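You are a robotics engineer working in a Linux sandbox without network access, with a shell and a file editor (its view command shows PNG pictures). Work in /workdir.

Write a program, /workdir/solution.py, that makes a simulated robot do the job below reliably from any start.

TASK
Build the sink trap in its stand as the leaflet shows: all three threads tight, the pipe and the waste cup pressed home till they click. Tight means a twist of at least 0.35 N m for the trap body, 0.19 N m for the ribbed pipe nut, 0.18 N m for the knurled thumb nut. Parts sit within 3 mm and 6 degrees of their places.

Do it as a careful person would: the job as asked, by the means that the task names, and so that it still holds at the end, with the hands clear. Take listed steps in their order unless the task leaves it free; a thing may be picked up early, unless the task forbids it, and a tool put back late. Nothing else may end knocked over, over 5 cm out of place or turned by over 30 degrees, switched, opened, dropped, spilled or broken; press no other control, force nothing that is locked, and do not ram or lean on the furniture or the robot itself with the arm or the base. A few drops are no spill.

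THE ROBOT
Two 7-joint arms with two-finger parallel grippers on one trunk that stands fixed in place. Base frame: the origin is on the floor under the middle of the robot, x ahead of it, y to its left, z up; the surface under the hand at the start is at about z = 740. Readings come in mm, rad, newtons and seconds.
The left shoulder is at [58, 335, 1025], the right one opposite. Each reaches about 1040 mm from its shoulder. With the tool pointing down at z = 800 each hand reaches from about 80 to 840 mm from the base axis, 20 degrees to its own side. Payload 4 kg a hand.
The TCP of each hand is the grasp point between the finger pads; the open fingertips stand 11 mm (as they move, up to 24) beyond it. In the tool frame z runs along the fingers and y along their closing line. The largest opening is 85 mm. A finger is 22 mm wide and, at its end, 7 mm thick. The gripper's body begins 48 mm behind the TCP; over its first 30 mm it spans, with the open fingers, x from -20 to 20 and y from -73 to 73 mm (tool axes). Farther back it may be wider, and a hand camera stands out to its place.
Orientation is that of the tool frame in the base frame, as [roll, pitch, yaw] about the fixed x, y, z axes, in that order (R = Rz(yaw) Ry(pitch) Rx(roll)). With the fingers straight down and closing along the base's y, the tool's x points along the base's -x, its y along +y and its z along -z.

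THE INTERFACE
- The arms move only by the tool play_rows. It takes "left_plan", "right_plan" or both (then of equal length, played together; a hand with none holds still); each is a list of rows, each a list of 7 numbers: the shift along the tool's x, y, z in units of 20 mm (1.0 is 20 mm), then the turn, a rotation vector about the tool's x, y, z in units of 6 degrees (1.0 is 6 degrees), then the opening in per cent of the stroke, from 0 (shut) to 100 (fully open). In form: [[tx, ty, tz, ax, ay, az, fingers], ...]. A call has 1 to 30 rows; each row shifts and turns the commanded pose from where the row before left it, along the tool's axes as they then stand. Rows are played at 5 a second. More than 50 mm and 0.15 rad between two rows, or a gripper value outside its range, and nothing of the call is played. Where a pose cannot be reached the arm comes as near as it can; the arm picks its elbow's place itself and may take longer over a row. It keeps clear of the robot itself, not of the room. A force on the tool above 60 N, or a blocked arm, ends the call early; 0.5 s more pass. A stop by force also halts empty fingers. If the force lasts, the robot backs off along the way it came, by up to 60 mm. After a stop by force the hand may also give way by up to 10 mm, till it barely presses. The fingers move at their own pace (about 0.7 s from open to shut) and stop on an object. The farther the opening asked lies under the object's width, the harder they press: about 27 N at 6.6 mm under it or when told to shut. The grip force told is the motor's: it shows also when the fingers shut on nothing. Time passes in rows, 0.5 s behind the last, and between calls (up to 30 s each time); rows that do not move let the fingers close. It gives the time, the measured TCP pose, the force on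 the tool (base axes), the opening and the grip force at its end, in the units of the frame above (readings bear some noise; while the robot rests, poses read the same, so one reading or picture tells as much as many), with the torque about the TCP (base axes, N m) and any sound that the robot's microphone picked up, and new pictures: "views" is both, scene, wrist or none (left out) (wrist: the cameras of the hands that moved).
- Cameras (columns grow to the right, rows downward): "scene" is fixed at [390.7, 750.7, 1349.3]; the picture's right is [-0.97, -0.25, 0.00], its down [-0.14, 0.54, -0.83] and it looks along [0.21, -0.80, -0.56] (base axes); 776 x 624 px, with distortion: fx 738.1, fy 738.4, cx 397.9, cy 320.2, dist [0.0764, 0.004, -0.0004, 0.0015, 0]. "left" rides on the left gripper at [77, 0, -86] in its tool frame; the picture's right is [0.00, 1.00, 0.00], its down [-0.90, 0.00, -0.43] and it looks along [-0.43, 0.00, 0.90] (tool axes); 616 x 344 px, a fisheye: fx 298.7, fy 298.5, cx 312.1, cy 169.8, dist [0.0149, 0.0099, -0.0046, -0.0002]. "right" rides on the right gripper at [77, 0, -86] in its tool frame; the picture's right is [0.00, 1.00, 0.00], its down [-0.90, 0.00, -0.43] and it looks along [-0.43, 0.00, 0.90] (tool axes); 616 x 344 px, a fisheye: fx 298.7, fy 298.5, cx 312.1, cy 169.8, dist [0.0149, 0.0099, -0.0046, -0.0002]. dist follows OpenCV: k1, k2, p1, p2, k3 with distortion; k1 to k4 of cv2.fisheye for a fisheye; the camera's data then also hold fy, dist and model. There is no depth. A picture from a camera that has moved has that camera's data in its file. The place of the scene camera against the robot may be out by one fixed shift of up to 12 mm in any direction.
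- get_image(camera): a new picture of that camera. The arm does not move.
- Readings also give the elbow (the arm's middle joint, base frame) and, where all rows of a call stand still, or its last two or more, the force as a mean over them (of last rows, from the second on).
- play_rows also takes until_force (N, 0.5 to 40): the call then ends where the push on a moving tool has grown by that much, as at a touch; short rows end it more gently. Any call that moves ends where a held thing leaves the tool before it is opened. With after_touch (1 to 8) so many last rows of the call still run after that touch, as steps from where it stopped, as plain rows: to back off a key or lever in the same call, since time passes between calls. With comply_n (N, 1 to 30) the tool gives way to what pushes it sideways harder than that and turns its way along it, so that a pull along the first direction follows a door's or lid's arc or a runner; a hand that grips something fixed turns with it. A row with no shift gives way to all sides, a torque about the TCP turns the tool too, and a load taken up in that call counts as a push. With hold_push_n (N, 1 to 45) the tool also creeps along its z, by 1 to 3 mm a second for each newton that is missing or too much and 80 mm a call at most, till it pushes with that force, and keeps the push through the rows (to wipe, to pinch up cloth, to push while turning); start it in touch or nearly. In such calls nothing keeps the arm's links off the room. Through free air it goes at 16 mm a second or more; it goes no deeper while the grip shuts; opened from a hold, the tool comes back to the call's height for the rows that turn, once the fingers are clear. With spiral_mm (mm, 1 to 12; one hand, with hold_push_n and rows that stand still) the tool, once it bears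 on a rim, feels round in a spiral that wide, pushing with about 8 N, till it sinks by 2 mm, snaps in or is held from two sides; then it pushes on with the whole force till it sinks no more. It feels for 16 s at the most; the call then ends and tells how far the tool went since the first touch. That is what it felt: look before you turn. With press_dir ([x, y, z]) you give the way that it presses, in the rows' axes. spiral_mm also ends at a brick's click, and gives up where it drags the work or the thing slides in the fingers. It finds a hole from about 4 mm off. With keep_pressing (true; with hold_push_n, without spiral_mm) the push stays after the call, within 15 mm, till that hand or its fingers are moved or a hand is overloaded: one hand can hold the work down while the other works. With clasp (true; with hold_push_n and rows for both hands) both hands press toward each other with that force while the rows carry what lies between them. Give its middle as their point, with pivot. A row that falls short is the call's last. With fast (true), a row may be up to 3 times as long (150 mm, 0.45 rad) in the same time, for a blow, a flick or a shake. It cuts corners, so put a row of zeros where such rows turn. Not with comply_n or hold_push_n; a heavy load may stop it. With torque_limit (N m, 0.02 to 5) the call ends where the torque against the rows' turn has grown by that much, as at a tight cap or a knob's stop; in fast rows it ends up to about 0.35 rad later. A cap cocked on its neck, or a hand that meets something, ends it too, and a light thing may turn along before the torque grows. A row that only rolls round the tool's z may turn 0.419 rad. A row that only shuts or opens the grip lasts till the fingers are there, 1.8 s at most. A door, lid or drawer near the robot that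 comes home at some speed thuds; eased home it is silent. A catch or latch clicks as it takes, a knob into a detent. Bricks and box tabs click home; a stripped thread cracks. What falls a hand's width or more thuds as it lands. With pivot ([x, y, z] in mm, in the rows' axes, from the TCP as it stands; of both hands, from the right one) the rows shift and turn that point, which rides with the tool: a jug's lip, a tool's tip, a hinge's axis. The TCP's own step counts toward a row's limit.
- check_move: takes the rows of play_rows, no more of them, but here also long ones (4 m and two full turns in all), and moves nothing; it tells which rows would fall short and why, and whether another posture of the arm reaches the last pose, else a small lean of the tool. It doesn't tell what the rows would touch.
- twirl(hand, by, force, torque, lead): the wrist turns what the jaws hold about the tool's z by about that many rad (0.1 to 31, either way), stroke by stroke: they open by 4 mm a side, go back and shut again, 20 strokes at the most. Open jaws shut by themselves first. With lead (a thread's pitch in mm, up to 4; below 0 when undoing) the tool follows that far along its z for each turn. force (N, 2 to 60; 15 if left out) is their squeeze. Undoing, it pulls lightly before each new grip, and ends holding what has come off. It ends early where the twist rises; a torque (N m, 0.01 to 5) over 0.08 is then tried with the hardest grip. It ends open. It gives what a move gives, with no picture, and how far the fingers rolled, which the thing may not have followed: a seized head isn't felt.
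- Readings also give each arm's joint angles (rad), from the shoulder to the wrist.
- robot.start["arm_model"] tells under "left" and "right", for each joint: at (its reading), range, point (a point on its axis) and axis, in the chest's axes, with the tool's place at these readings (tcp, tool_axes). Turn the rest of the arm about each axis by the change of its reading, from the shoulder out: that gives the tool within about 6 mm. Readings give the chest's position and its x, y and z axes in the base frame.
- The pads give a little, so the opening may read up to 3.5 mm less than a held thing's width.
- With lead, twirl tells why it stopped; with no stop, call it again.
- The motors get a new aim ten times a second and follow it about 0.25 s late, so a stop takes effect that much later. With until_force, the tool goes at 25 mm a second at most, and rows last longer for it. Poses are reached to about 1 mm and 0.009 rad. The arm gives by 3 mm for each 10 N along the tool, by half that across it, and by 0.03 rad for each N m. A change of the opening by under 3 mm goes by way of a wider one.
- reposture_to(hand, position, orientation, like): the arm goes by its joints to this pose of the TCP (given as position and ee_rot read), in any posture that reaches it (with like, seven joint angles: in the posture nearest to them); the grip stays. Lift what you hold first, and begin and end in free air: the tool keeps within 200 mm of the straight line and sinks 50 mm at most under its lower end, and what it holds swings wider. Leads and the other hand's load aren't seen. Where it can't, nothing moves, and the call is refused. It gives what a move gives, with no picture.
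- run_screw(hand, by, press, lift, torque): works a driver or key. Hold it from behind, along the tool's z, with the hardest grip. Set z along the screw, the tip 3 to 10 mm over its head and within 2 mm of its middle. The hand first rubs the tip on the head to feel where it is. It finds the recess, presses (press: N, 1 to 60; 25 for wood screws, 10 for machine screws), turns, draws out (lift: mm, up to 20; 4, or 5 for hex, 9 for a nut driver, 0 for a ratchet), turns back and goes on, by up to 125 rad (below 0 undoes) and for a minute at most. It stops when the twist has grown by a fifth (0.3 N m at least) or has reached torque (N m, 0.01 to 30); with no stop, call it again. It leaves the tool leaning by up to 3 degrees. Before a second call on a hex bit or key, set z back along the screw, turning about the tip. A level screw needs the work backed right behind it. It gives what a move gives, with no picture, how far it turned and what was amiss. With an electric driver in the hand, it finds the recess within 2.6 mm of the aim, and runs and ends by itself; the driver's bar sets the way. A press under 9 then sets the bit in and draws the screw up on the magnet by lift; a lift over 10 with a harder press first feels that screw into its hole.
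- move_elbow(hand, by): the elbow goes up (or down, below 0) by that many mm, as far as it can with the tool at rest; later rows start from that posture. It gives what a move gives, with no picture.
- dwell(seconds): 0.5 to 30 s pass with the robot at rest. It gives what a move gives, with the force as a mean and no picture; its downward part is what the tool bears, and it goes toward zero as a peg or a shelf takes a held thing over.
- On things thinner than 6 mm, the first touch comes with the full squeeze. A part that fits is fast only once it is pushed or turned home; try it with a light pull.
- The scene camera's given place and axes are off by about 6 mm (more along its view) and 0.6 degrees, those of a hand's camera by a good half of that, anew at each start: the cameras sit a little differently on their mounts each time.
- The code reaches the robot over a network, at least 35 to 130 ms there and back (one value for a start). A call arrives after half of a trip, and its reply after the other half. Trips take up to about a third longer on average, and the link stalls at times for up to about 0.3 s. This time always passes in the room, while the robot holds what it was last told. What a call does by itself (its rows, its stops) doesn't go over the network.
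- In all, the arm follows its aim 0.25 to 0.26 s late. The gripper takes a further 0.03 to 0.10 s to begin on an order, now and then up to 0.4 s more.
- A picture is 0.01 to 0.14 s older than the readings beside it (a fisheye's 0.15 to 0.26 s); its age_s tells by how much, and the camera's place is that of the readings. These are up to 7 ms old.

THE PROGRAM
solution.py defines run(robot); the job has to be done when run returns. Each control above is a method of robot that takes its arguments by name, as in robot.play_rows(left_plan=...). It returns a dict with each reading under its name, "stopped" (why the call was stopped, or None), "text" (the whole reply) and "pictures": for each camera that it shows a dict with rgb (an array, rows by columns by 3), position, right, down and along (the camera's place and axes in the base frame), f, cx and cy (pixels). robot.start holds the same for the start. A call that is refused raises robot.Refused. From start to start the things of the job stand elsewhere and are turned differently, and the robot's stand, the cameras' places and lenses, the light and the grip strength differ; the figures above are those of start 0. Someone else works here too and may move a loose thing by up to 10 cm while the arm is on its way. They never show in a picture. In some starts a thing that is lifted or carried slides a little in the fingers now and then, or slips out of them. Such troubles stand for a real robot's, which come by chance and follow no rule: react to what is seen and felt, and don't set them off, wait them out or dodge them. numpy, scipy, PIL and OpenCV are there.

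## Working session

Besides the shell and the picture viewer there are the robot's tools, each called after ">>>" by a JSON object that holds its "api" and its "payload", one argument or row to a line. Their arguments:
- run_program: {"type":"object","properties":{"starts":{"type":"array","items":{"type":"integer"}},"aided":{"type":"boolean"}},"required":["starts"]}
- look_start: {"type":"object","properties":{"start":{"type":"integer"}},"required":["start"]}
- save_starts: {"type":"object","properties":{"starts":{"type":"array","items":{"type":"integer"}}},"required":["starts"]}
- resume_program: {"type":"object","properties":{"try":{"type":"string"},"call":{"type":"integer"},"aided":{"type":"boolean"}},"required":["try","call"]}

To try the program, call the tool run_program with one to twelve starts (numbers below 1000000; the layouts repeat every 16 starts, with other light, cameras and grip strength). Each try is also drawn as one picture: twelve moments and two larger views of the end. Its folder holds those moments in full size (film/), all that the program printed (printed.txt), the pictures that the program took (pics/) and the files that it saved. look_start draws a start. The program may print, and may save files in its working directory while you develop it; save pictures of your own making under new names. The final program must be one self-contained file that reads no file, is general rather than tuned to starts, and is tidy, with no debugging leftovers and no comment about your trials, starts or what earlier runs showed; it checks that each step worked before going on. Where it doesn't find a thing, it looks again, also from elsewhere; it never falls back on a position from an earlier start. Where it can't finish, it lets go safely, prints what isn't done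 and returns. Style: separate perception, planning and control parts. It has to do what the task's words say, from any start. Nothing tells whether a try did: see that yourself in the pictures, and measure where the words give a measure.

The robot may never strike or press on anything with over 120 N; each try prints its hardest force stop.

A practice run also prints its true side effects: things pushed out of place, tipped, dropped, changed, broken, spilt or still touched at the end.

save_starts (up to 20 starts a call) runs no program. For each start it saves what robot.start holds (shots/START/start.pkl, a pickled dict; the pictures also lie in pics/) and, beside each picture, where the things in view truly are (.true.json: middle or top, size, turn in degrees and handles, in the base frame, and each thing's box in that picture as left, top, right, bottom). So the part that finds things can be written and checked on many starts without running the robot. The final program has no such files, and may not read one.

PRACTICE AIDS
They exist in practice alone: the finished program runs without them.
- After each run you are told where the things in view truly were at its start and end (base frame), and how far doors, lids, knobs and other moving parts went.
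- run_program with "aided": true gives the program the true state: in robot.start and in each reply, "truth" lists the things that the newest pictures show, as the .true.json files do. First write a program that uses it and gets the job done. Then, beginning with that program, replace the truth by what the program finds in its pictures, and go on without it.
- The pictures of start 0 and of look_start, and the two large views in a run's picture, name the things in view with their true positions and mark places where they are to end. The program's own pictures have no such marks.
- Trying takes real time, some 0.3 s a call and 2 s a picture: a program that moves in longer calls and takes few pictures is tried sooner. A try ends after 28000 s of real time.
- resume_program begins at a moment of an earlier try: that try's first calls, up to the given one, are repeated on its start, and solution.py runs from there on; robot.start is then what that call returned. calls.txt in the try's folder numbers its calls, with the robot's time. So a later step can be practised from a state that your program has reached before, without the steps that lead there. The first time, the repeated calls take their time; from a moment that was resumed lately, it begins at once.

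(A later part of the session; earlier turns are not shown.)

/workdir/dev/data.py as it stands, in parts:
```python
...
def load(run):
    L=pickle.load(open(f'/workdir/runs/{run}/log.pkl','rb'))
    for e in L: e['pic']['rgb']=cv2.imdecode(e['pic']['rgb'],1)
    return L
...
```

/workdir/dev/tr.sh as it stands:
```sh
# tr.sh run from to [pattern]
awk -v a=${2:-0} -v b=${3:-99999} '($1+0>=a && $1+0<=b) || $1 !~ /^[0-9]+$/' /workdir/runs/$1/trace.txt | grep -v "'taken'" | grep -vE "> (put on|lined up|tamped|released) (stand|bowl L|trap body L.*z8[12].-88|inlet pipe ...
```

>>> {"api": "run_program", "payload": {
  "starts": [81,83,84,85,90,91,92,95],
  "aided": true
}}

```text
start 81: the program ran to its end; ended at 1216 s after 724 calls; force stops 0; side effects: none; picture: runs/047_start81/film.png
truly, at the start (base frame, mm): trap stand middle [605.0, 41.0, 769.0], turned 24.0 degrees; trap bowl middle [649.0, 457.0, 778.0], turned -68.0 degrees; bowl seal middle [705.0, 220.0, 756.0], turned -90.0 degrees; pipe seal middle [745.0, -90.0, 757.0], turned -90.0 degrees; sink gasket middle [650.0, -210.0, 756.0], turned -90.0 degrees; steel waste flange middle [534.0, -130.0, 754.0], turned -126.0 degrees; trap body middle [474.0, 228.0, 777.0], turned 156.0 degrees; inlet pipe middle [740.0, 303.0, 786.0], turned -132.0 degrees; ribbed pipe nut middle [416.0, 60.0, 749.0], turned 8.0 degrees; waste cup middle [773.0, -163.0, 771.0], turned 122.0 degrees; knurled thumb nut middle [677.0, -153.0, 762.0], turned -1.0 degrees; green drying board middle [655.0, 60.0, 747.0], turned -90.0 degrees
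truly, at the end (base frame, mm): trap stand middle [548.0, 1.0, 769.0], turned 90.0 degrees; trap bowl middle [611.0, 382.0, 778.0], turned -39.0 degrees; bowl seal middle [705.0, 220.0, 756.0], turned -90.0 degrees; pipe seal middle [552.0, -319.0, 750.0], turned -88.0 degrees; sink gasket middle [650.0, -210.0, 756.0], turned -90.0 degrees; steel waste flange middle [534.0, -130.0, 754.0], turned -126.0 degrees; trap body middle [265.0, 103.0, 766.0], turned 105.0 degrees; inlet pipe middle [740.0, 303.0, 786.0], turned -132.0 degrees; ribbed pipe nut middle [370.0, -100.0, 749.0], turned -62.0 degrees; waste cup middle [431.0, -222.0, 764.0], turned -105.0 degrees; knurled thumb nut middle [677.0, -153.0, 762.0], turned -1.0 degrees
regain waste cup: the waste cup left the fingers.
ok waste cup; regain trap body: the trap body is nowhere to be seen.
LOST trap body
ok pipe nut; ok bowl; drop pipe seal: the pipe seal does not come upright.
drop pipe seal: the pipe seal left the fingers.
drop pipe seal: the pipe seal does not come upright.
time 1215.5 cpu 306 calls 724 pics 153 MB 198

start 83: the program ran to its end; ended at 1213 s after 680 calls; force stops 0; side effects: none; picture: runs/047_start83/film.png
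truly, at the start (base frame, mm): trap stand middle [729.0, -98.0, 769.0], turned 64.0 degrees; trap bowl middle [512.0, 8.0, 778.0], turned -11.0 degrees; bowl seal middle [705.0, 70.0, 756.0], turned -90.0 degrees; pipe seal middle [745.0, -240.0, 757.0], turned -90.0 degrees; sink gasket middle [650.0, -360.0, 756.0], turned -90.0 degrees; steel waste flange middle [522.0, -88.0, 754.0], turned 153.0 degrees; trap body middle [531.0, 230.0, 781.0], turned -29.0 degrees; inlet pipe middle [624.0, 151.0, 786.0], turned -46.0 degrees; ribbed pipe nut middle [618.0, 75.0, 756.0], turned 80.0 degrees; waste cup middle [792.0, -435.0, 771.0], turned -132.0 degrees; knurled thumb nut middle [708.0, -429.0, 762.0], turned 36.0 degrees; green drying board middle [655.0, -90.0, 747.0], turned -90.0 degrees
truly, at the end (base frame, mm): trap stand middle [397.0, -2.0, 762.0], turned 90.0 degrees; trap bowl middle [591.0, 39.0, 778.0], turned 10.0 degrees; bowl seal middle [705.0, 70.0, 756.0], turned -90.0 degrees; pipe seal middle [530.0, -360.0, 750.0], turned -88.0 degrees; sink gasket middle [650.0, -360.0, 756.0], turned -90.0 degrees; steel waste flange middle [391.0, -361.0, 748.0], turned -57.0 degrees; trap body middle [531.0, 230.0, 781.0], turned -29.0 degrees; inlet pipe middle [611.0, -221.0, 786.0], turned -35.0 degrees; ribbed pipe nut middle [650.0, -62.0, 756.0], turned 89.0 degrees; waste cup middle [792.0, -435.0, 771.0], turned -132.0 degrees; knurled thumb nut middle [431.0, -241.0, 756.0], turned -87.0 degrees; green drying board middle [655.0, -90.0, 747.0], turned -90.0 degrees; linen tray middle [620.0, 640.0, 754.0], turned -90.0 degrees
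ok inlet pipe; ok pipe nut; ok thumb nut; ok bowl; drop pipe seal: the pipe seal does not come upright.
drop pipe seal: the pipe seal does not come upright.
drop pipe seal: the pipe seal does not come upright.
ok waste flange; time 1212.5 cpu 305 calls 680 pics 152 MB 196

start 84: the program ran to its end; ended at 589 s after 323 calls; force stops 0; side effects: trap nut is still touched; picture: runs/047_start84/film.png
truly, at the start (base frame, mm): trap stand middle [559.0, -164.0, 769.0], turned 84.0 degrees; trap bowl middle [720.0, -40.0, 778.0], turned 6.0 degrees; bowl seal middle [657.0, 128.0, 756.0], turned -91.0 degrees; pipe seal middle [693.0, -183.0, 757.0], turned -91.0 degrees; sink gasket middle [597.0, -302.0, 756.0], turned -91.0 degrees; steel waste flange middle [467.0, -339.0, 754.0], turned -104.0 degrees; trap body middle [540.0, 193.0, 781.0], turned -22.0 degrees; inlet pipe middle [710.0, 230.0, 786.0], turned -153.0 degrees; ribbed pipe nut middle [435.0, 28.0, 754.0], turned 168.0 degrees; waste cup middle [705.0, -390.0, 771.0], turned -22.0 degrees; knurled thumb nut middle [541.0, -368.0, 762.0], turned 70.0 degrees; green drying board middle [605.0, -32.0, 747.0], turned -91.0 degrees
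truly, at the end (base frame, mm): trap stand middle [561.0, 0.0, 769.0], turned 90.0 degrees; trap bowl middle [720.0, -40.0, 778.0], turned 6.0 degrees; bowl seal middle [657.0, 128.0, 756.0], turned -91.0 degrees; pipe seal middle [693.0, -183.0, 757.0], turned -91.0 degrees; sink gasket middle [597.0, -302.0, 756.0], turned -91.0 degrees; steel waste flange middle [467.0, -339.0, 754.0], turned -104.0 degrees; trap body middle [605.0, 314.0, 781.0], turned 86.0 degrees; inlet pipe middle [710.0, 230.0, 786.0], turned -153.0 degrees; ribbed pipe nut middle [177.0, -47.0, 757.0], turned 0.0 degrees; waste cup middle [601.0, -165.0, 771.0], turned -18.0 degrees; knurled thumb nut middle [541.0, -368.0, 762.0], turned 70.0 degrees; linen tray middle [570.0, 690.0, 754.0], turned -90.0 degrees
regain pipe nut: the pipe nut is nowhere to be seen.
LOST pipe nut
regain trap body: a hand did not get to its goal.
regain trap body: a hand did not get to its goal.
regain trap body: a hand did not get to its goal.
LOST trap body
regain waste cup: a hand did not get to its goal.
regain waste cup: a hand did not get to its goal.
regain waste cup: a hand did not get to its goal.
LOST waste cup
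, part, grasp.hold) and accept(grasp.arm, grasp.pose))
                  ~~~~~~~~~~~~~^^^^^^^^^^^^^^^^^^^^^^^^^^^^^^^^^^^^
  File "solution.py", line 1322, in plan_building
    poses = [pose_for(arm, hold, R, world.seat(part).p) for R in placing_turns(hold, 0, range(0, 360, 15))]
                                    ~~~~~~~~~~^^^^^^
  File "solution.py", line 1114, in seat
    below = self.places[GOES_ON[part]]
            ~~~~~~~~~~~^^^^^^^^^^^^^^^
KeyError: Part(name='waste cup', colour='grey', pieces=(<<run_path>.Lathe object at 0x7fd899bfe150>, <<run_path>.Lathe object at 0x7fd899bfe650>))

time 589.3 cpu 146 calls 323 pics 87 MB 198

start 85: the program ran to its end; ended at 1387 s after 738 calls; force stops 0; side effects: trap body on the floor; picture: runs/047_start85/film.png
truly, at the start (base frame, mm): trap stand middle [655.0, -40.0, 769.0], turned -90.0 degrees; trap bowl middle [776.0, -82.0, 778.0], turned 4.0 degrees; bowl seal middle [705.0, 120.0, 756.0], turned -90.0 degrees; pipe seal middle [745.0, -190.0, 757.0], turned -90.0 degrees; sink gasket middle [650.0, -310.0, 756.0], turned -90.0 degrees; steel waste flange middle [382.0, -124.0, 748.0], turned -56.0 degrees; trap body middle [536.0, 277.0, 781.0], turned -100.0 degrees; inlet pipe middle [702.0, 201.0, 786.0], turned -158.0 degrees; ribbed pipe nut middle [594.0, -190.0, 756.0], turned 18.0 degrees; waste cup middle [754.0, -395.0, 771.0], turned -102.0 degrees; knurled thumb nut middle [534.0, -15.0, 762.0], turned -167.0 degrees; green drying board middle [655.0, -40.0, 747.0], turned -90.0 degrees
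truly, at the end (base frame, mm): trap stand middle [425.0, 47.0, 762.0], turned -90.0 degrees; trap bowl middle [609.0, 61.0, 778.0], turned 51.0 degrees; bowl seal middle [705.0, 120.0, 756.0], turned -90.0 degrees; pipe seal middle [745.0, -190.0, 757.0], turned -90.0 degrees; sink gasket middle [650.0, -379.0, 749.0], turned 68.0 degrees; steel waste flange middle [370.0, -159.0, 748.0], turned 15.0 degrees; inlet pipe middle [702.0, 201.0, 786.0], turned -158.0 degrees; ribbed pipe nut middle [550.0, 201.0, 756.0], turned 31.0 degrees; waste cup middle [609.0, 321.0, 771.0], turned -4.0 degrees; knurled thumb nut middle [534.0, -15.0, 762.0], turned -167.0 degrees
ok waste flange; ok bowl; regain trap body: a move was stopped: stopped in row 8 (left hand): the held thing left the tool; the commanded pose is now the measured one.
regain trap body: the trap body is nowhere to be seen.
LOST trap body
ok pipe nut; ok waste cup; drop sink gasket: the sink gasket does not come upright.
drop sink gasket: the sink gasket does not come upright.
drop sink gasket: the sink gasket does not come upright.
time 1386.8 cpu 383 calls 738 pics 192 MB 213

start 90: the program ran to its end; ended at 406 s after 243 calls; force stops 0; side effects: none; picture: runs/047_start90/film.png
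truly, at the start (base frame, mm): trap stand middle [653.0, 26.0, 769.0], turned 91.0 degrees; trap bowl middle [546.0, 242.0, 778.0], turned -179.0 degrees; bowl seal middle [705.0, 220.0, 756.0], turned -90.0 degrees; pipe seal middle [745.0, -90.0, 757.0], turned -90.0 degrees; sink gasket middle [650.0, -210.0, 756.0], turned -90.0 degrees; steel waste flange middle [737.0, -251.0, 754.0], turned -72.0 degrees; trap body middle [495.0, 124.0, 781.0], turned -176.0 degrees; inlet pipe middle [390.0, 202.0, 779.0], turned 89.0 degrees; ribbed pipe nut middle [496.0, -176.0, 756.0], turned -69.0 degrees; waste cup middle [778.0, 40.0, 771.0], turned -128.0 degrees; knurled thumb nut middle [445.0, -3.0, 756.0], turned 139.0 degrees; green drying board middle [655.0, 60.0, 747.0], turned -90.0 degrees
truly, at the end (base frame, mm): trap stand middle [574.0, 0.0, 769.0], turned 90.0 degrees; trap bowl middle [631.0, 201.0, 776.0], turned 138.0 degrees; bowl seal middle [705.0, 220.0, 756.0], turned -90.0 degrees; pipe seal middle [745.0, -90.0, 757.0], turned -90.0 degrees; sink gasket middle [650.0, -210.0, 756.0], turned -90.0 degrees; steel waste flange middle [737.0, -251.0, 754.0], turned -72.0 degrees; trap body middle [495.0, 124.0, 781.0], turned -176.0 degrees; inlet pipe middle [411.0, 217.0, 755.0], turned -4.0 degrees; ribbed pipe nut middle [423.0, -150.0, 765.0], turned -150.0 degrees; waste cup middle [778.0, 40.0, 771.0], turned -128.0 degrees; knurled thumb nut middle [445.0, -3.0, 756.0], turned 139.0 degrees
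regain pipe nut: a move was stopped: stopped in row 2 (right hand): the arm was blocked; the commanded pose is now the measured one.
regain pipe nut: a move was stopped: stopped in row 5 (right hand): the arm was blocked; the commanded pose is now the measured one.
regain pipe nut: a move was stopped: stopped in row 3 (right hand): the arm was blocked; the commanded pose is now the measured one.
LOST pipe nut
regain bowl: a move was stopped: stopped in row 15 (right hand): the arm was blocked (upper arm on something outside); the commanded pose is now the measured one.
regain bowl: a move was stopped: stopped in row 14 (right hand): the arm was blocked (upper arm on something outside); the commanded pose is now the measured one.
regain bowl: a move was stopped: stopped in row 14 (right hand): the arm was blocked (upper arm on something outside); the commanded pose is now the measured one.
LOST bowl
regain inlet pipe: a move was stopped: stopped in row 14 (right hand): the arm was blocked (upper arm on something outside); the commanded pose is now the measured one.
regain inlet pipe: a move was stopped: stopped in row 14 (right hand): the arm was blocked (upper arm on something outside); the commanded pose is now the measured one.
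regain inlet pipe: a move was stopped: stopped in row 13 (right hand): the arm was blocked (upper arm on something outside); the commanded pose is now the measured one.
LOST inlet pipe
mbda grasp: plan_building(world, grasp.arm, part, grasp.hold) and accept(grasp.arm, grasp.pose))
                  ~~~~~~~~~~~~~^^^^^^^^^^^^^^^^^^^^^^^^^^^^^^^^^^^^
  File "solution.py", line 1322, in plan_building
    poses = [pose_for(arm, hold, R, world.seat(part).p) for R in placing_turns(hold, 0, range(0, 360, 15))]
                                    ~~~~~~~~~~^^^^^^
  File "solution.py", line 1114, in seat
    below = self.places[GOES_ON[part]]
            ~~~~~~~~~~~^^^^^^^^^^^^^^^
KeyError: Part(name='inlet pipe', colour='white', pieces=(<<run_path>.Lathe object at 0x7f64c258bad0>,))

time 405.8 cpu 71 calls 243 pics 64 MB 196

start 91: the program ran to its end; ended at 1332 s after 786 calls; force stops 0; side effects: none; picture: runs/047_start91/film.png
truly, at the start (base frame, mm): trap stand middle [526.0, 17.0, 769.0], turned -110.0 degrees; trap bowl middle [570.0, 227.0, 778.0], turned -16.0 degrees; bowl seal middle [655.0, 170.0, 756.0], turned -90.0 degrees; pipe seal middle [695.0, -140.0, 757.0], turned -90.0 degrees; sink gasket middle [600.0, -260.0, 756.0], turned -90.0 degrees; steel waste flange middle [461.0, -322.0, 754.0], turned -160.0 degrees; trap body middle [623.0, 380.0, 781.0], turned -116.0 degrees; inlet pipe middle [705.0, 92.0, 786.0], turned -176.0 degrees; ribbed pipe nut middle [763.0, -271.0, 756.0], turned -30.0 degrees; waste cup middle [606.0, -356.0, 771.0], turned -157.0 degrees; knurled thumb nut middle [659.0, -203.0, 762.0], turned 100.0 degrees; green drying board middle [605.0, 10.0, 747.0], turned -90.0 degrees
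truly, at the end (base frame, mm): trap stand middle [526.0, 17.0, 769.0], turned -110.0 degrees; trap bowl middle [349.0, 160.0, 771.0], turned 93.0 degrees; bowl seal middle [655.0, 170.0, 756.0], turned -90.0 degrees; pipe seal middle [670.0, -99.0, 750.0], turned 67.0 degrees; sink gasket middle [600.0, -260.0, 756.0], turned -90.0 degrees; steel waste flange middle [410.0, -159.0, 748.0], turned -135.0 degrees; trap body middle [626.0, 83.0, 777.0], turned -123.0 degrees; inlet pipe middle [670.0, 321.0, 786.0], turned -108.0 degrees; ribbed pipe nut middle [328.0, -259.0, 749.0], turned -34.0 degrees; waste cup middle [606.0, -356.0, 771.0], turned -157.0 degrees; knurled thumb nut middle [659.0, -203.0, 762.0], turned 101.0 degrees
ok bowl; ok waste flange; regain trap body: the left hand met something.
regain trap body: the left hand met something.
regain trap body: the left hand met something.
LOST trap body
ok inlet pipe; ok pipe nut; drop pipe seal: the pipe seal does not come upright.
drop pipe seal: the pipe seal does not come upright.
drop pipe seal: the pipe seal does not come upright.
time 1332.4 cpu 274 calls 786 pics 181 MB 195

start 92: the program ran to its end; ended at 236 s after 101 calls; force stops 0; side effects: none; picture: runs/047_start92/film.png
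truly, at the start (base frame, mm): trap stand middle [623.0, -88.0, 769.0], turned 171.0 degrees; trap bowl middle [410.0, 17.0, 771.0], turned -147.0 degrees; bowl seal middle [705.0, 120.0, 756.0], turned -90.0 degrees; pipe seal middle [745.0, -190.0, 757.0], turned -90.0 degrees; sink gasket middle [650.0, -310.0, 756.0], turned -90.0 degrees; steel waste flange middle [434.0, -109.0, 748.0], turned 103.0 degrees; trap body middle [780.0, 294.0, 781.0], turned -174.0 degrees; inlet pipe middle [632.0, 117.0, 786.0], turned 137.0 degrees; ribbed pipe nut middle [444.0, -255.0, 749.0], turned 131.0 degrees; waste cup middle [777.0, -52.0, 771.0], turned 40.0 degrees; knurled thumb nut middle [512.0, -213.0, 762.0], turned 175.0 degrees; green drying board middle [655.0, -40.0, 747.0], turned -90.0 degrees
truly, at the end (base frame, mm): trap stand middle [546.0, 1.0, 769.0], turned -90.0 degrees; trap bowl middle [410.0, 17.0, 771.0], turned -147.0 degrees; bowl seal middle [705.0, 120.0, 756.0], turned -90.0 degrees; pipe seal middle [745.0, -190.0, 757.0], turned -90.0 degrees; sink gasket middle [650.0, -310.0, 756.0], turned -90.0 degrees; steel waste flange middle [434.0, -109.0, 748.0], turned 103.0 degrees; trap body middle [780.0, 294.0, 781.0], turned -174.0 degrees; inlet pipe middle [632.0, 117.0, 786.0], turned 137.0 degrees; ribbed pipe nut middle [444.0, -255.0, 749.0], turned 131.0 degrees; waste cup middle [824.0, 12.0, 773.0], turned 128.0 degrees; knurled thumb nut middle [512.0, -213.0, 762.0], turned 175.0 degrees
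regain waste cup: the waste cup is nowhere to be seen.
LOST waste cup
, part, grasp.hold) and accept(grasp.arm, grasp.pose))
                  ~~~~~~~~~~~~~^^^^^^^^^^^^^^^^^^^^^^^^^^^^^^^^^^^^
  File "solution.py", line 1322, in plan_building
    poses = [pose_for(arm, hold, R, world.seat(part).p) for R in placing_turns(hold, 0, range(0, 360, 15))]
                                    ~~~~~~~~~~^^^^^^
  File "solution.py", line 1114, in seat
    below = self.places[GOES_ON[part]]
            ~~~~~~~~~~~^^^^^^^^^^^^^^^
KeyError: Part(name='waste cup', colour='grey', pieces=(<<run_path>.Lathe object at 0x7f44ac9f2150>, <<run_path>.Lathe object at 0x7f44ac9f2650>))

time 236.1 cpu 102 calls 101 pics 41 MB 199

start 95: the program ran to its end; ended at 533 s after 450 calls; force stops 0; side effects: trap nut is still touched; picture: runs/047_start95/film.png
truly, at the start (base frame, mm): trap stand middle [605.0, -40.0, 769.0], turned -90.0 degrees; trap bowl middle [436.0, -116.0, 776.0], turned -113.0 degrees; bowl seal middle [655.0, 120.0, 756.0], turned -90.0 degrees; pipe seal middle [695.0, -190.0, 757.0], turned -90.0 degrees; sink gasket middle [600.0, -310.0, 756.0], turned -90.0 degrees; steel waste flange middle [487.0, -233.0, 754.0], turned 119.0 degrees; trap body middle [692.0, 322.0, 781.0], turned -4.0 degrees; inlet pipe middle [500.0, 192.0, 786.0], turned -94.0 degrees; ribbed pipe nut middle [597.0, -158.0, 756.0], turned -84.0 degrees; waste cup middle [729.0, -281.0, 771.0], turned 146.0 degrees; knurled thumb nut middle [391.0, 124.0, 756.0], turned -60.0 degrees; green drying board middle [605.0, -40.0, 747.0], turned -90.0 degrees
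truly, at the end (base frame, mm): trap stand middle [530.0, 0.0, 769.0], turned -90.0 degrees; trap bowl middle [436.0, -116.0, 776.0], turned -113.0 degrees; bowl seal middle [655.0, 120.0, 756.0], turned -90.0 degrees; pipe seal middle [695.0, -190.0, 757.0], turned -90.0 degrees; sink gasket middle [600.0, -310.0, 756.0], turned -90.0 degrees; steel waste flange middle [487.0, -233.0, 754.0], turned 119.0 degrees; trap body middle [692.0, 322.0, 781.0], turned -4.0 degrees; inlet pipe middle [308.0, 23.0, 779.0], turned -139.0 degrees; ribbed pipe nut middle [395.0, -315.0, 790.0], turned 4.0 degrees; waste cup middle [729.0, -281.0, 771.0], turned 146.0 degrees; knurled thumb nut middle [349.0, 179.0, 756.0], turned -38.0 degrees; green drying board middle [605.0, -40.0, 747.0], turned -90.0 degrees; linen tray middle [570.0, 690.0, 754.0], turned -90.0 degrees
regain thumb nut: the thumb nut left the fingers.
ok thumb nut; regain pipe nut: a move was stopped: stopped in row 20 (right hand): the arm was blocked (upper arm on something outside); the commanded pose is now the measured one.
regain pipe nut: a move was stopped: stopped in row 2 (right hand): the arm was blocked (upper arm on something outside); the commanded pose is now the measured one.
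regain pipe nut: a move was stopped: stopped in row 3 (right hand): the arm was blocked (upper arm on something outside); the commanded pose is now the measured one.
LOST pipe nut
   ~~~~~~~~~~~^^^^^^^^^^^^^^^^^^^^^^^^^^^^^^^^^^^^^^^^^^^^^^^^^^^^^^^^^^^^^^^^^^^^^^^^^^^
  File "solution.py", line 1601, in follow
    self.play({arm: rows_through(path + path[-1:] * still, arm.asked) for arm, path in paths.items()})
    ~~~~~~~~~^^^^^^^^^^^^^^^^^^^^^^^^^^^^^^^^^^^^^^^^^^^^^^^^^^^^^^^^^^^^^^^^^^^^^^^^^^^^^^^^^^^^^^^^^
  File "solution.py", line 1593, in play
    raise Trouble(f"a move was stopped: {stopped}")
<run_path>.Trouble: a move was stopped: stopped in row 4 (right hand): the arm was blocked (upper arm on something outside); the commanded pose is now the measured one

time 533.3 cpu 156 calls 450 pics 83 MB 201
```

```bash
cd /workdir; cat w/o1
```

```text
bowl 180 (539,297) 135>90 38>0 D | (472,190) 135>90 38>0 D | (517,-241) 135>90 38>0 D | (425,-156) 142>90 38>0 D | (540,-253) 135>90 38>0 D | (364,18) 142>102 38>0 D 55s
bowl 90 (373,93) 45>0 D | (569,-158) 38>0 D | (420,-276) 52>0 D | (451,-325) 90>90 38>0 D | (616,221) 38>0 D | (359,114) 52>0 D 13s
trap body 180 (655,254) 142>90 38>0 D | (467,126) 142>90 38>0 D | (496,-326) 142>90 52>0 D | (389,87) 142>90 38>0 D | (583,204) 142>90 38>0 D | (445,-281) 142>89 52>0 D 63s
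trap body 90 (567,224) 38>0 D | (563,311) 45>0 D | (642,171) 52>0 D | (459,229) 52>0 D | (581,127) 52>0 D | (496,291) 38>0 D 11s
inlet pipe 180 (715,170) 142>102 38>0 D | (536,-318) 142>101 38>0 D | (709,-141) 142>102 38>0 D | (356,-129) 142>102 52>0 D | (446,230) 142>102 38>0 D | (631,-312) 142>102 38>0 D 82s
inlet pipe 90 (706,26) 38>0 D | (419,115) 38>0 D | (408,298) 45>0 D | (538,-234) 52>0 D | (452,-241) 45>0 D | (414,-203) 90>90 38>0 D 7s
thumb nut 180 (516,301) 142>102 26>0 0>0 0>0  | (644,113) 142>102 32>0 0>0 0>0  | (697,-315) 142>102 52>0 D | (483,-268) 142>102 38>0 D | (446,-155) 142>102 26>0 D | (386,159) 142>102 26>0 D 140s
thumb nut 78 (574,-307) 52>0 D | (603,-226) 52>0 D | (357,-275) 32>0 D | (467,-315) 52>0 D | (372,-268) 52>0 D | (493,-106) 38>0 D 106s
```

```bash
cd /workdir && W=230 sh dev/tr.sh 047_start90 100 300 | grep -v "found\|mount" | head -50; echo; W=230 sh dev/tr.sh 047_start95 330 560 | grep -v "found\|mount" | head -40
```

```text
 109 #46 gripped stand 15.6 37.9 [1. 1. 0.9] [2.4 1.3 -0.1]
 110 #47 > lifted stand L([651.9 24.6 779.] t0.5 y90) err [1.1 -0.3 -0.] T(651 25 z779-824 t0 y90)
 110 #47 set down stand P([542.1 -8.3 798.5] y105 l[0. 0.])
 112 #49 in hand stand [-0.1 1.1 1.1] [-1. -0.3 0.1] edges 0.59 -> 0.59
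 112 #49 set down stand P([542.2 -8.1 799.] y105 l[1. -0.])
 116 #51 touched [-0.7 0.4 0.2]
 118 #53 > set down stand L([574.3 0.2 747.] t0.0 y90) err [0.3 0.2 0.] T(574 0 z747-791 t0 y90)
 118 #53 == drop pipe nut
 118 #53 grasp pipe nut ('left', P([490.2 -177. 772.3] y121 l[15. 1.]), 0, 65)
 122 #57 again pipe nut L([498. -176.8 747.7] t15.9 y0) a2360 s0.77 e0.84
 122 #57 > close pipe nut L([498. -176.8 747.7] t15.9 y0) err [-0.6 -0.8 1.] T(496 -176 z738-774 t16 y-69)
 134 #66 gripped pipe nut 48.6 37.1 [-0.5 -0.1 0.1] [0.4 -0.8 -0.3]
 135 #67 > lifted pipe nut L([496.3 -176.2 781.8] t15.8 y0) err [-0.3 -0.2 0.1] T(494 -176 z775-807 t13 y-69)
 137 #68 DROP pipe nut P([483.8 -108. 890.] y134 l[21. -28.])
 138 #69 ! ['heard: thud']
 144 #71 == regain pipe nut
 156 #78 elbow left [205.9 525. 1370.2] [-58.5 -191.1 66.1]
 167 #85 > located pipe nut L([558. -159.2 765.9] t179.3 y-180) err [-2. -1.2 0.3] T(560 -158 z747-766 t180 y-175)
 167 #85 grasp pipe nut None
 167 #87 grasp pipe nut ('right', P([552. -153.2 772.] y-225 l[26. -26.]), 142, 65)
 176 #91 again pipe nut L([558. -158.6 766.1] t178.7 y-180) a1300 s0.54 e0.68
 176 #91 > close pipe nut L([558.2 -158.6 766.3] t180.0 y-180) err [-1.7 -0.6 0.7] T(560 -158 z747-766 t180 y-175)
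 187 #100 gripped pipe nut 48.7 37.6 [0.1 -0.4 0.4] [-0.3 -0.8 0.6]
 187 #101 > lifted pipe nut L([556. -160.4 800.3] t179.9 y180) err [-1. 0.6 -0.4] T(557 -161 z781-800 t179 y-175)
 187 #102 set down pipe nut P([437.3 -152.7 773.2] y-240 l[-20. 35.])
 192 #104 in hand pipe nut [0.2 1.1 1.6] [-0.5 1.2 -0.] edges 0.42 -> 0.42
 192 #105 set down pipe nut P([438.7 -153. 774.4] y-240 l[-20. 36.])
 196 #107 touched [-1. -0.1 -0.4]
 198 #109 ! ['the right upper arm leant on something, up to 49 N', 'hardest press of base, trunk or arm so far: 36 N', 'stops so far: 1', 'stopped in row 2 (right hand): the arm was blocked; the commanded pose is now the measured 
 198 #109 PRINT regain pipe nut: a move was stopped: stopped in row 2 (right hand): the arm was blocked; the commanded pose is now the measured one.
 201 #110 ! ['the right upper arm leant on something, up to 12 N', 'hardest press of base, trunk or arm so far: 36 N', 'stops so far: 1']
 202 #111 ! ['the right upper arm leant on something, up to 11 N', 'hardest press of base, trunk or arm so far: 36 N', 'stops so far: 1']
 203 #112 ! ['the right upper arm leant on something, up to 54 N', 'hardest press of base, trunk or arm so far: 45 N', 'stops so far: 2', 'stopped in row 2 (right hand): the arm was blocked; the commanded pose is now the measured 
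 203 #113 ! ['the right upper arm leant on something, up to 10 N', 'hardest press of base, trunk or arm so far: 45 N', 'stops so far: 2']
 204 #114 ! ['the right upper arm leant on something, up to 10 N', 'hardest press of base, trunk or arm so far: 45 N', 'stops so far: 2']
 204 #114 == regain pipe nut
 204 #114 grasp pipe nut None
 206 #115 ! ['the right upper arm leant on something, up to 42 N', 'hardest press of base, trunk or arm so far: 45 N', 'stops so far: 3', 'stopped in row 5 (right hand): the arm was blocked; the commanded pose is now the measured 
 206 #115 PRINT regain pipe nut: a move was stopped: stopped in row 5 (right hand): the arm was blocked; the commanded pose is now the measured one.
 208 #116 ! ['the right upper arm leant on something, up to 11 N', 'hardest press of base, trunk or arm so far: 45 N', 'stops so far: 3']
 210 #117 ! ['the right upper arm leant on something, up to 10 N', 'hardest press of base, trunk or arm so far: 45 N', 'stops so far: 3']
 211 #118 ! ['the right upper arm leant on something, up to 51 N', 'hardest press of base, trunk or arm so far: 45 N', 'stops so far: 4', 'stopped in row 2 (right hand): the arm was blocked (upper arm on something outside); the co
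 212 #119 ! ['the right upper arm leant on something, up to 13 N', 'hardest press of base, trunk or arm so far: 45 N', 'stops so far: 4']
 212 #120 ! ['the right upper arm leant on something, up to 12 N', 'hardest press of base, trunk or arm so far: 45 N', 'stops so far: 4']
 212 #120 == regain pipe nut
 212 #120 grasp pipe nut None
 213 #121 ! ['the right upper arm leant on something, up to 43 N', 'hardest press of base, trunk or arm so far: 45 N', 'stops so far: 5', 'stopped in row 3 (right hand): the arm was blocked; the commanded pose is now the measured 
 213 #121 PRINT regain pipe nut: a move was stopped: stopped in row 3 (right hand): the arm was blocked; the commanded pose is now the measured one.
 216 #122 ! ['the right upper arm leant on something, up to 6 N', 'hardest press of base, trunk or arm so far: 45 N', 'stops so far: 5']
 217 #123 ! ['the right upper arm leant on something, up to 5 N', 'hardest press of base, trunk or arm so far: 45 N', 'stops so far: 5']

 345 #166 again thumb nut L([319.2 276.8 752.3] t87.0 y-120) a291 s0.16 e0.71
 345 #166 > close thumb nut L([319.2 276.8 752.3] t87.0 y-120) err [1.5 1.4 -0.9] T(310 262 z738-770 t90 y-30)
 353 #174 gripped thumb nut 27.7 30.5 [-0.1 0.4 0.5] [-0.1 -0.5 0.3]
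 354 #175 > lifted thumb nut L([318.6 276.5 788.6] t86.9 y-124) err [0.9 1.1 -0.5] T(310 262 z774-806 t90 y-30)
 354 #176 set down thumb nut P([355.9 190.1 776.6] y240 l[-16. -28.])
 358 #178 in hand thumb nut [-0.1 0.4 -1.4] [-0.1 0.3 0.] edges 0.54 -> 0.54
 358 #179 set down thumb nut P([355.4 189.9 775.3] y240 l[-16. -28.])
 362 #181 touched [0.9 0. 0.4]
 364 #183 > set down thumb nut L([350.8 180.1 740.] t0.0 y-120) err [-0.2 -0.9 -0.5] T(351 181 z740-771 t0 y-39)
 364 #183 grasp thumb nut ('right', P([350.8 180.1 781.] y-150 l[-0. 0.]), 0, 44.5)
 374 #188 again thumb nut L([351.6 180.7 739.9] t2.4 y-120) a1220 s0.69 e0.70
 374 #188 > close thumb nut L([352.6 180.7 740.] t0.0 y-120) err [1.6 -0.3 -0.5] T(351 181 z740-771 t0 y-39)
 382 #194 gripped thumb nut 28.1 31.0 [-0.1 -0.1 -0.1] [0. 0.6 -0.4]
 383 #195 > lifted thumb nut L([353.4 181.9 775.4] t0.2 y-120) err [1.4 0.8 -0.1] T(352 181 z775-806 t0 y-39)
 385 #197 > REGAINED thumb nut L([353.2 181.9 775.1] t0.2 y-120) err [1.2 0.9 -0.4] T(352 181 z775-806 t0 y-38)
 385 #197 set down thumb nut P([349.8 180. 780.9] y-150 l[0. 0.])
 386 #199 in hand thumb nut [-0.8 0.3 -0.6] [-0.2 -1.7 -0.] edges 0.54 -> 0.54
 386 #199 set down thumb nut P([349.5 180. 780.3] y-150 l[1. 1.])
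 390 #201 touched [-0.3 -0.8 0.8]
 392 #203 > set down thumb nut L([349.7 179.2 740.] t0.0 y-120) err [0.7 0.2 -0.5] T(349 179 z740-771 t0 y-38)
 392 #203 PRINT ok thumb nut
 392 #203 == drop pipe nut
 392 #203 grasp pipe nut ('right', P([598.7 -158.8 772.] y-165 l[1. 1.]), 0, 65)
 398 #207 again pipe nut L([598.8 -158.5 747.7] t0.8 y0) a2249 s0.75 e0.81
 398 #207 > close pipe nut L([598.5 -158.6 747.] t0.0 y0) err [1.5 -0.6 0.7] T(597 -158 z747-766 t0 y-84)
 404 #210 gripped pipe nut 48.4 30.5 [-0.2 0.2 -0.1] [0.6 0.5 0.3]
 405 #211 > lifted pipe nut L([597.6 -160. 781.6] t0.4 y0) err [1.6 0.1 0.3] T(596 -160 z781-801 t0 y-84)
 407 #212 DROP pipe nut P([623.6 -123.1 927.8] y-159 l[15. -32.])
 408 #213 ! ['heard: thud']
 413 #215 == regain pipe nut
 424 #222 elbow left [194.5 512.7 1378.9] [-48.8 -178.4 55.7]
 435 #229 > located pipe nut L([637.6 -195.4 765.] t180.0 y180) err [1.6 -0.4 -0.6] T(636 -195 z747-766 t180 y100)
 435 #229 grasp pipe nut None
 435 #231 grasp pipe nut ('right', P([635.3 -196. 772.7] y-165 l[37. 10.]), 142, 65)
 447 #235 again pipe nut L([636.5 -195.8 766.6] t179.4 y180) a1413 s0.58 e0.70
 447 #235 > close pipe nut L([636.7 -195.8 766.3] t180.0 y180) err [0.7 -0.8 0.7] T(636 -195 z747-766 t180 y100)
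 462 #246 gripped pipe nut 48.5 30.5 [0.9 0.2 0.3] [0.4 -0.2 1.9]
 463 #247 > lifted pipe nut L([634.4 -197.7 800.7] t179.9 y180) err [0.4 0.3 0.1] T(634 -198 z781-801 t180 y100)
 463 #248 set down pipe nut P([597.3 -192.7 779.7] y-240 l[-20. 35.])
 471 #250 in hand pipe nut [-0. -0.1 2.4] [0.1 -0.7 0.] edges 0.56 -> 0.56
```

View /workdir/runs/047_start90/film.png

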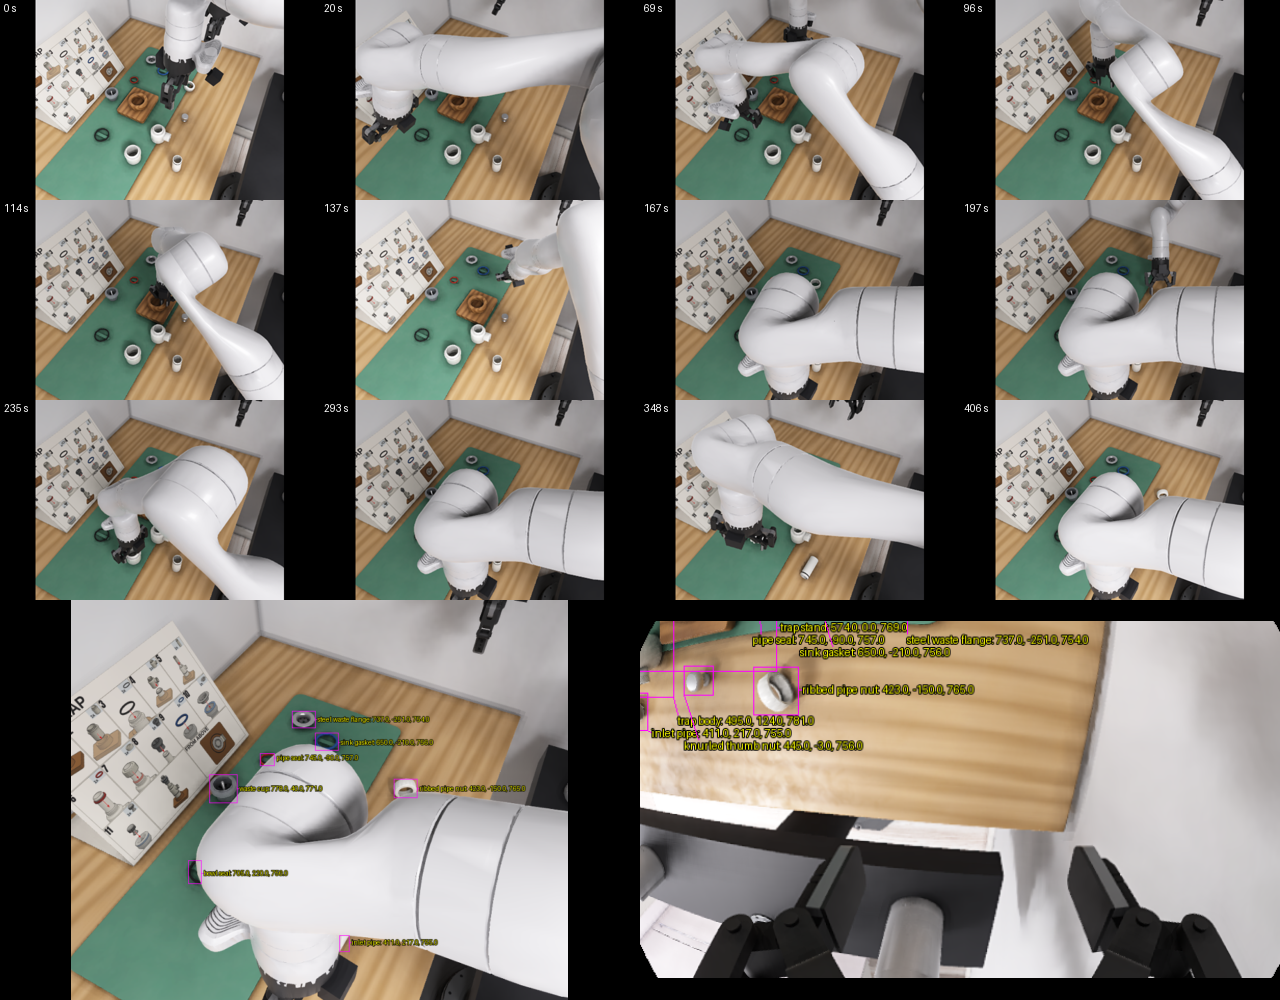

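```bash
cd /workdir && grep -c "leant" runs/03[4-7]_*/trace.txt runs/047*/trace.txt | grep -v ":0"; grep -h "elbow" runs/037_*/trace.txt | awk '{print $4}' | sort | uniq -c; grep -h "elbow right" runs/037_*/trace.txt runs/047*/trace.txt | head -20; sed -n 100,109p runs/047_start90/calls.txt | cut -c1-300; python3 -c "
import pickle;s=pickle.load(open('shots/0/start.pkl','rb'));m=s['arm_model']['right']
print(m if not isinstance(m,dict) else '\n'.join(f'{k}: {v}' for k,v in m.items()))"; ls runs/047_start90
```

```text
runs/047_start90/trace.txt:29
runs/047_start95/trace.txt:9
      2 left
     18 right
 426 #223   elbow right [ 445.1 -243.8 1173.5] [-107.6  124.8   87. ]
 125 #52   elbow right [ 288.  -399.7 1371.7] [-122.5  126.6   55.7]
 370 #188   elbow right [ 395.9 -310.1 1277.1] [-187.1  122.8  113.7]
 760 #391   elbow right [ 290.1 -372.6 1375.6] [-165.8  102.7   61.2]
 270 #146   elbow right [ 377.9 -320.2 1301.9] [-158.4  125.    88.6]
 387 #195   elbow right [ 411.3 -330.8 1260.5] [-190.   135.3  130.8]
 740 #387   elbow right [ 405.2 -395.5 1261.5] [-99.4 160.4  93.3]
 258 #141   elbow right [ 346.5 -407.7 1322.4] [-142.1  158.3   87.6]
 338 #176   elbow right [ 377.  -426.9 1281.5] [-172.8  177.3  127.3]
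 272 #148   elbow right [ 413.1 -301.5 1254.8] [-105.3  118.9   77.4]
 795 #456   elbow right [ 283.7 -396.8 1375.4] [-120.   123.8   52.7]
 564 #320   elbow right [ 280.9 -394.  1378.5] [-114.4  121.5   49.5]
 109 #44   elbow right [ 392.5 -454.5 1246.7] [-35.  163.8  67.6]
 614 #333   elbow right [ 184.  -495.5 1393.3] [-39.9 161.8  43.8]
 668 #368   elbow right [ 283.2 -395.7 1377. ] [-117.4  123.2   51.5]
 251 #135   elbow right [ 402.5 -293.  1261.8] [-119.4  117.1   80.3]
 288 #170   elbow right [ 396.6 -284.7 1273.3] [-110.9  111.5   69.2]
 805 #465   elbow right [ 225.6 -552.  1339.3] [-82.1 217.7  93.9]
 413 #197   elbow right [ 287.6 -397.2 1373.2] [-120.2  125.1   54.2]
 208 #98   elbow right [ 383.3 -581.7 1117.1] [ 37.4 160.4  98. ]
100 186.6 s play_rows
101 187.3 s play_rows
102 187.5 s check_move
103 191.5 s play_rows
104 191.6 s get_image
105 192.4 s check_move
106 193.6 s play_rows
107 195.8 s play_rows
108 196.8 s play_rows
109 198.1 s play_rows
at: [-0.7299, 0.6072, -1.44374, 1.52542, 0.60231, 1.53502, 2.43107]
range: [[-3.05433, 3.05433], [-2.19911, 2.19911], [-3.05433, 3.05433], [0.03491, 2.53073], [-3.05433, 3.05433], [-2.04204, 2.04204], [-3.05433, 3.05433]]
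point: [[60.0, -330.0, -128.4], [56.4, -334.0, 0.0], [141.6, -418.8, 172.8], [227.7, -494.8, 349.2], [382.3, -354.8, 345.5], [462.4, -285.7, 341.8], [462.5, -285.5, 174.3]]
axis: [[0.0, 0.0, 1.0], [0.6668, 0.7452, 0.0], [-0.4252, 0.3804, -0.8213], [-0.5225, 0.6377, 0.5659], [-0.7576, -0.6518, 0.035], [-0.6522, 0.758, -0.0003], [-0.0008, -0.0003, 1.0]]
slides: [False, False, False, False, False, False, False]
tcp: [462.6, -285.4, 32.3]
tool_axes: [[-1.0, 0.0001, -0.0008], [0.0001, 1.0, 0.0003], [0.0008, 0.0003, -1.0]]
calls.txt
film
film.png
log.pkl
pics
printed.txt
solution.py
trace.txt
```

```bash
cd /workdir && W=200 sh dev/tr.sh 047_start95 470 490 | head -12; echo; W=200 sh dev/tr.sh 047_start84 118 480 | grep -v "in hand\|touched\|again" | head -44
```

```text
 471 #250 in hand pipe nut [-0. -0.1 2.4] [0.1 -0.7 0.] edges 0.56 -> 0.56
 471 #251 set down pipe nut P([598. -194. 781.6] y-240 l[-20. 34.])
 476 #253 touched [0.5 -0.7 -1.7]
 478 #255 > set down pipe nut L([595.3 -189. 771.5] t90.0 y30) err [-5.5 4.3 -0.5] T(596 -185 z743-800 t90 y31)
 478 #255 grasp pipe nut None
 481 #346 grasp pipe nut ('right', P([584.2 -165.3 783.9] y-235 l[20. -49.]), 38, 65)
 File "solution.py", line 2352, in run
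 try: _run(Counting(robot))
 ~~~~^^^^^^^^^^^^^^^^^
 File "solution.py", line 2377, in _run
 empty_hands(rig)
 ~~~~~~~~~~~^^^^^

 124 #56 > close pipe nut L([436.3 27.5 745.4] t11.0 y0) err [-0.6 -0.4 0.8] T(435 28 z739-768 t11 y168)
 132 #61 gripped pipe nut 47.9 37.3 [0.2 -0.1 -0.5] [-0.5 -0.4 0.6]
 133 #62 > lifted pipe nut L([436. 26.9 781.1] t10.9 y-0) err [0.1 -0.1 1.5] T(434 27 z775-804 t10 y169)
 136 #63 DROP pipe nut P([431.1 52.9 898.4] y143 l[-50. -4.])
 137 #64 ! ['heard: thud']
 143 #66 == regain pipe nut
 154 #73 elbow left [194.5 511.8 1381.3] [-48.6 -177.8 54.9]
 159 #77 elbow right [282.2 -397.2 1375.9] [-119.3 123.4 52.2]
 168 #81 found pipe nut L([844.2 193.1 766.7] t93.9 y98) a939 s0.84 e0.24
 189 #94 found pipe nut L([896.2 179.9 765.5] t89.4 y98) a1804 s0.74 e0.24
 189 #94 found bowl L([719.2 -40.3 747.2] t0.3 y0) a14183 s0.57 e0.73
 189 #94 found trap body L([530. 197.4 747.5] t0.2 y-22) a19892 s0.63 e0.71
 189 #94 found inlet pipe L([709.3 230.1 747.7] t0.1 y0) a12595 s0.65 e0.70
 189 #94 found pipe nut L([854.2 194.1 763.1] t88.9 y-68) a1861 s0.80 e0.23
 189 #94 found waste cup L([703.3 -389.6 746.1] t2.1 y0) a11068 s0.71 e0.69
 189 #94 found waste flange L([466. -339.7 746.4] t1.2 y0) a9706 s0.78 e0.85
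 189 #94 found thumb nut L([540.2 -368.9 746.9] t0.7 y0) a2481 s0.54 e0.77
 189 #94 found sink gasket L([596. -301.8 755.] t1.1 y-0) a5791 s0.83 e0.79
 189 #94 found pipe seal L([692.4 -182.9 753.8] t2.2 y0) a2395 s0.70 e0.79
 189 #94 found bowl seal L([656.5 127.4 753.3] t0.3 y0) a2226 s0.50 e0.75
 189 #94 > located pipe nut None err T(177 -41 z723-790 t90 y0)
 189 #94 PRINT regain pipe nut: the pipe nut is nowhere to be seen.
 225 #99 PRINT LOST pipe nut
 225 #99 == drop trap body
 225 #99 grasp trap body ('right', P([528.7 195.9 828.3] y-135 l[4. 4.]), 6, 55)
 233 #103 > close trap body L([530. 196.4 746.9] t0.1 y-22) err [-0.3 -0.6 -0.1] T(530 197 z747-815 t0 y-22)
 243 #108 gripped trap body 38.9 37.4 [-0.3 0.1 -0.1] [-0.5 -0.6 0.]
 245 #109 > lifted trap body L([529.6 196.8 781.3] t0.0 y-22) err [-0.6 -1.1 0.3] T(530 198 z781-849 t0 y-22)
 248 #110 DROP trap body P([495.8 174.3 923.6] y-131 l[50. -4.])
 249 #111 ! ['heard: thud']
 256 #113 == regain trap body
 270 #123 elbow left [278.3 395.2 1378.2] [-114.9 -121.5 49.4]
 278 #127 found trap body L([572.3 195. 775.5] t89.5 y7) a21232 s0.77 e0.71
 278 #127 > located trap body L([572.3 195. 775.5] t89.5 y7) err [-0.1 0.1 2.8] T(569 229 z734-811 t90 y7)
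 278 #127 grasp trap body None
 278 #129 grasp trap body ('left', P([564. 245.6 782.8] y87 l[20. -50.]), 38, 73)
 292 #133 > close trap body L([571.9 194. 776.3] t90.2 y6) err [-0.5 -0.9 3.2] T(569 229 z734-811 t90 y7)
 300 #139 gripped trap body 56.4 37.2 [0.8 0.8 1.6] [0.6 1.6 3.]
 301 #140 > lifted trap body L([573.2 193.1 809.1] t90.3 y6) err [-0.1 0.6 3.9] T(570 226 z766-844 t91 y4)
 301 #141 set down trap body P([345.7 172.4 791.9] y60 l[19. 33.])
 306 #142 elbow left [402.3 219.9 1241.7] [-214.1 -108.5 117.6]
 307 #143 ! ['left hand out of reach, approached as far as the arm can: row 1']
 307 #145 set down trap body P([345.8 151.9 791.5] y60 l[21. 33.])
 309 #146 elbow left [401.5 182.8 1216.7] [-210.7 -104.8 115.2]
```

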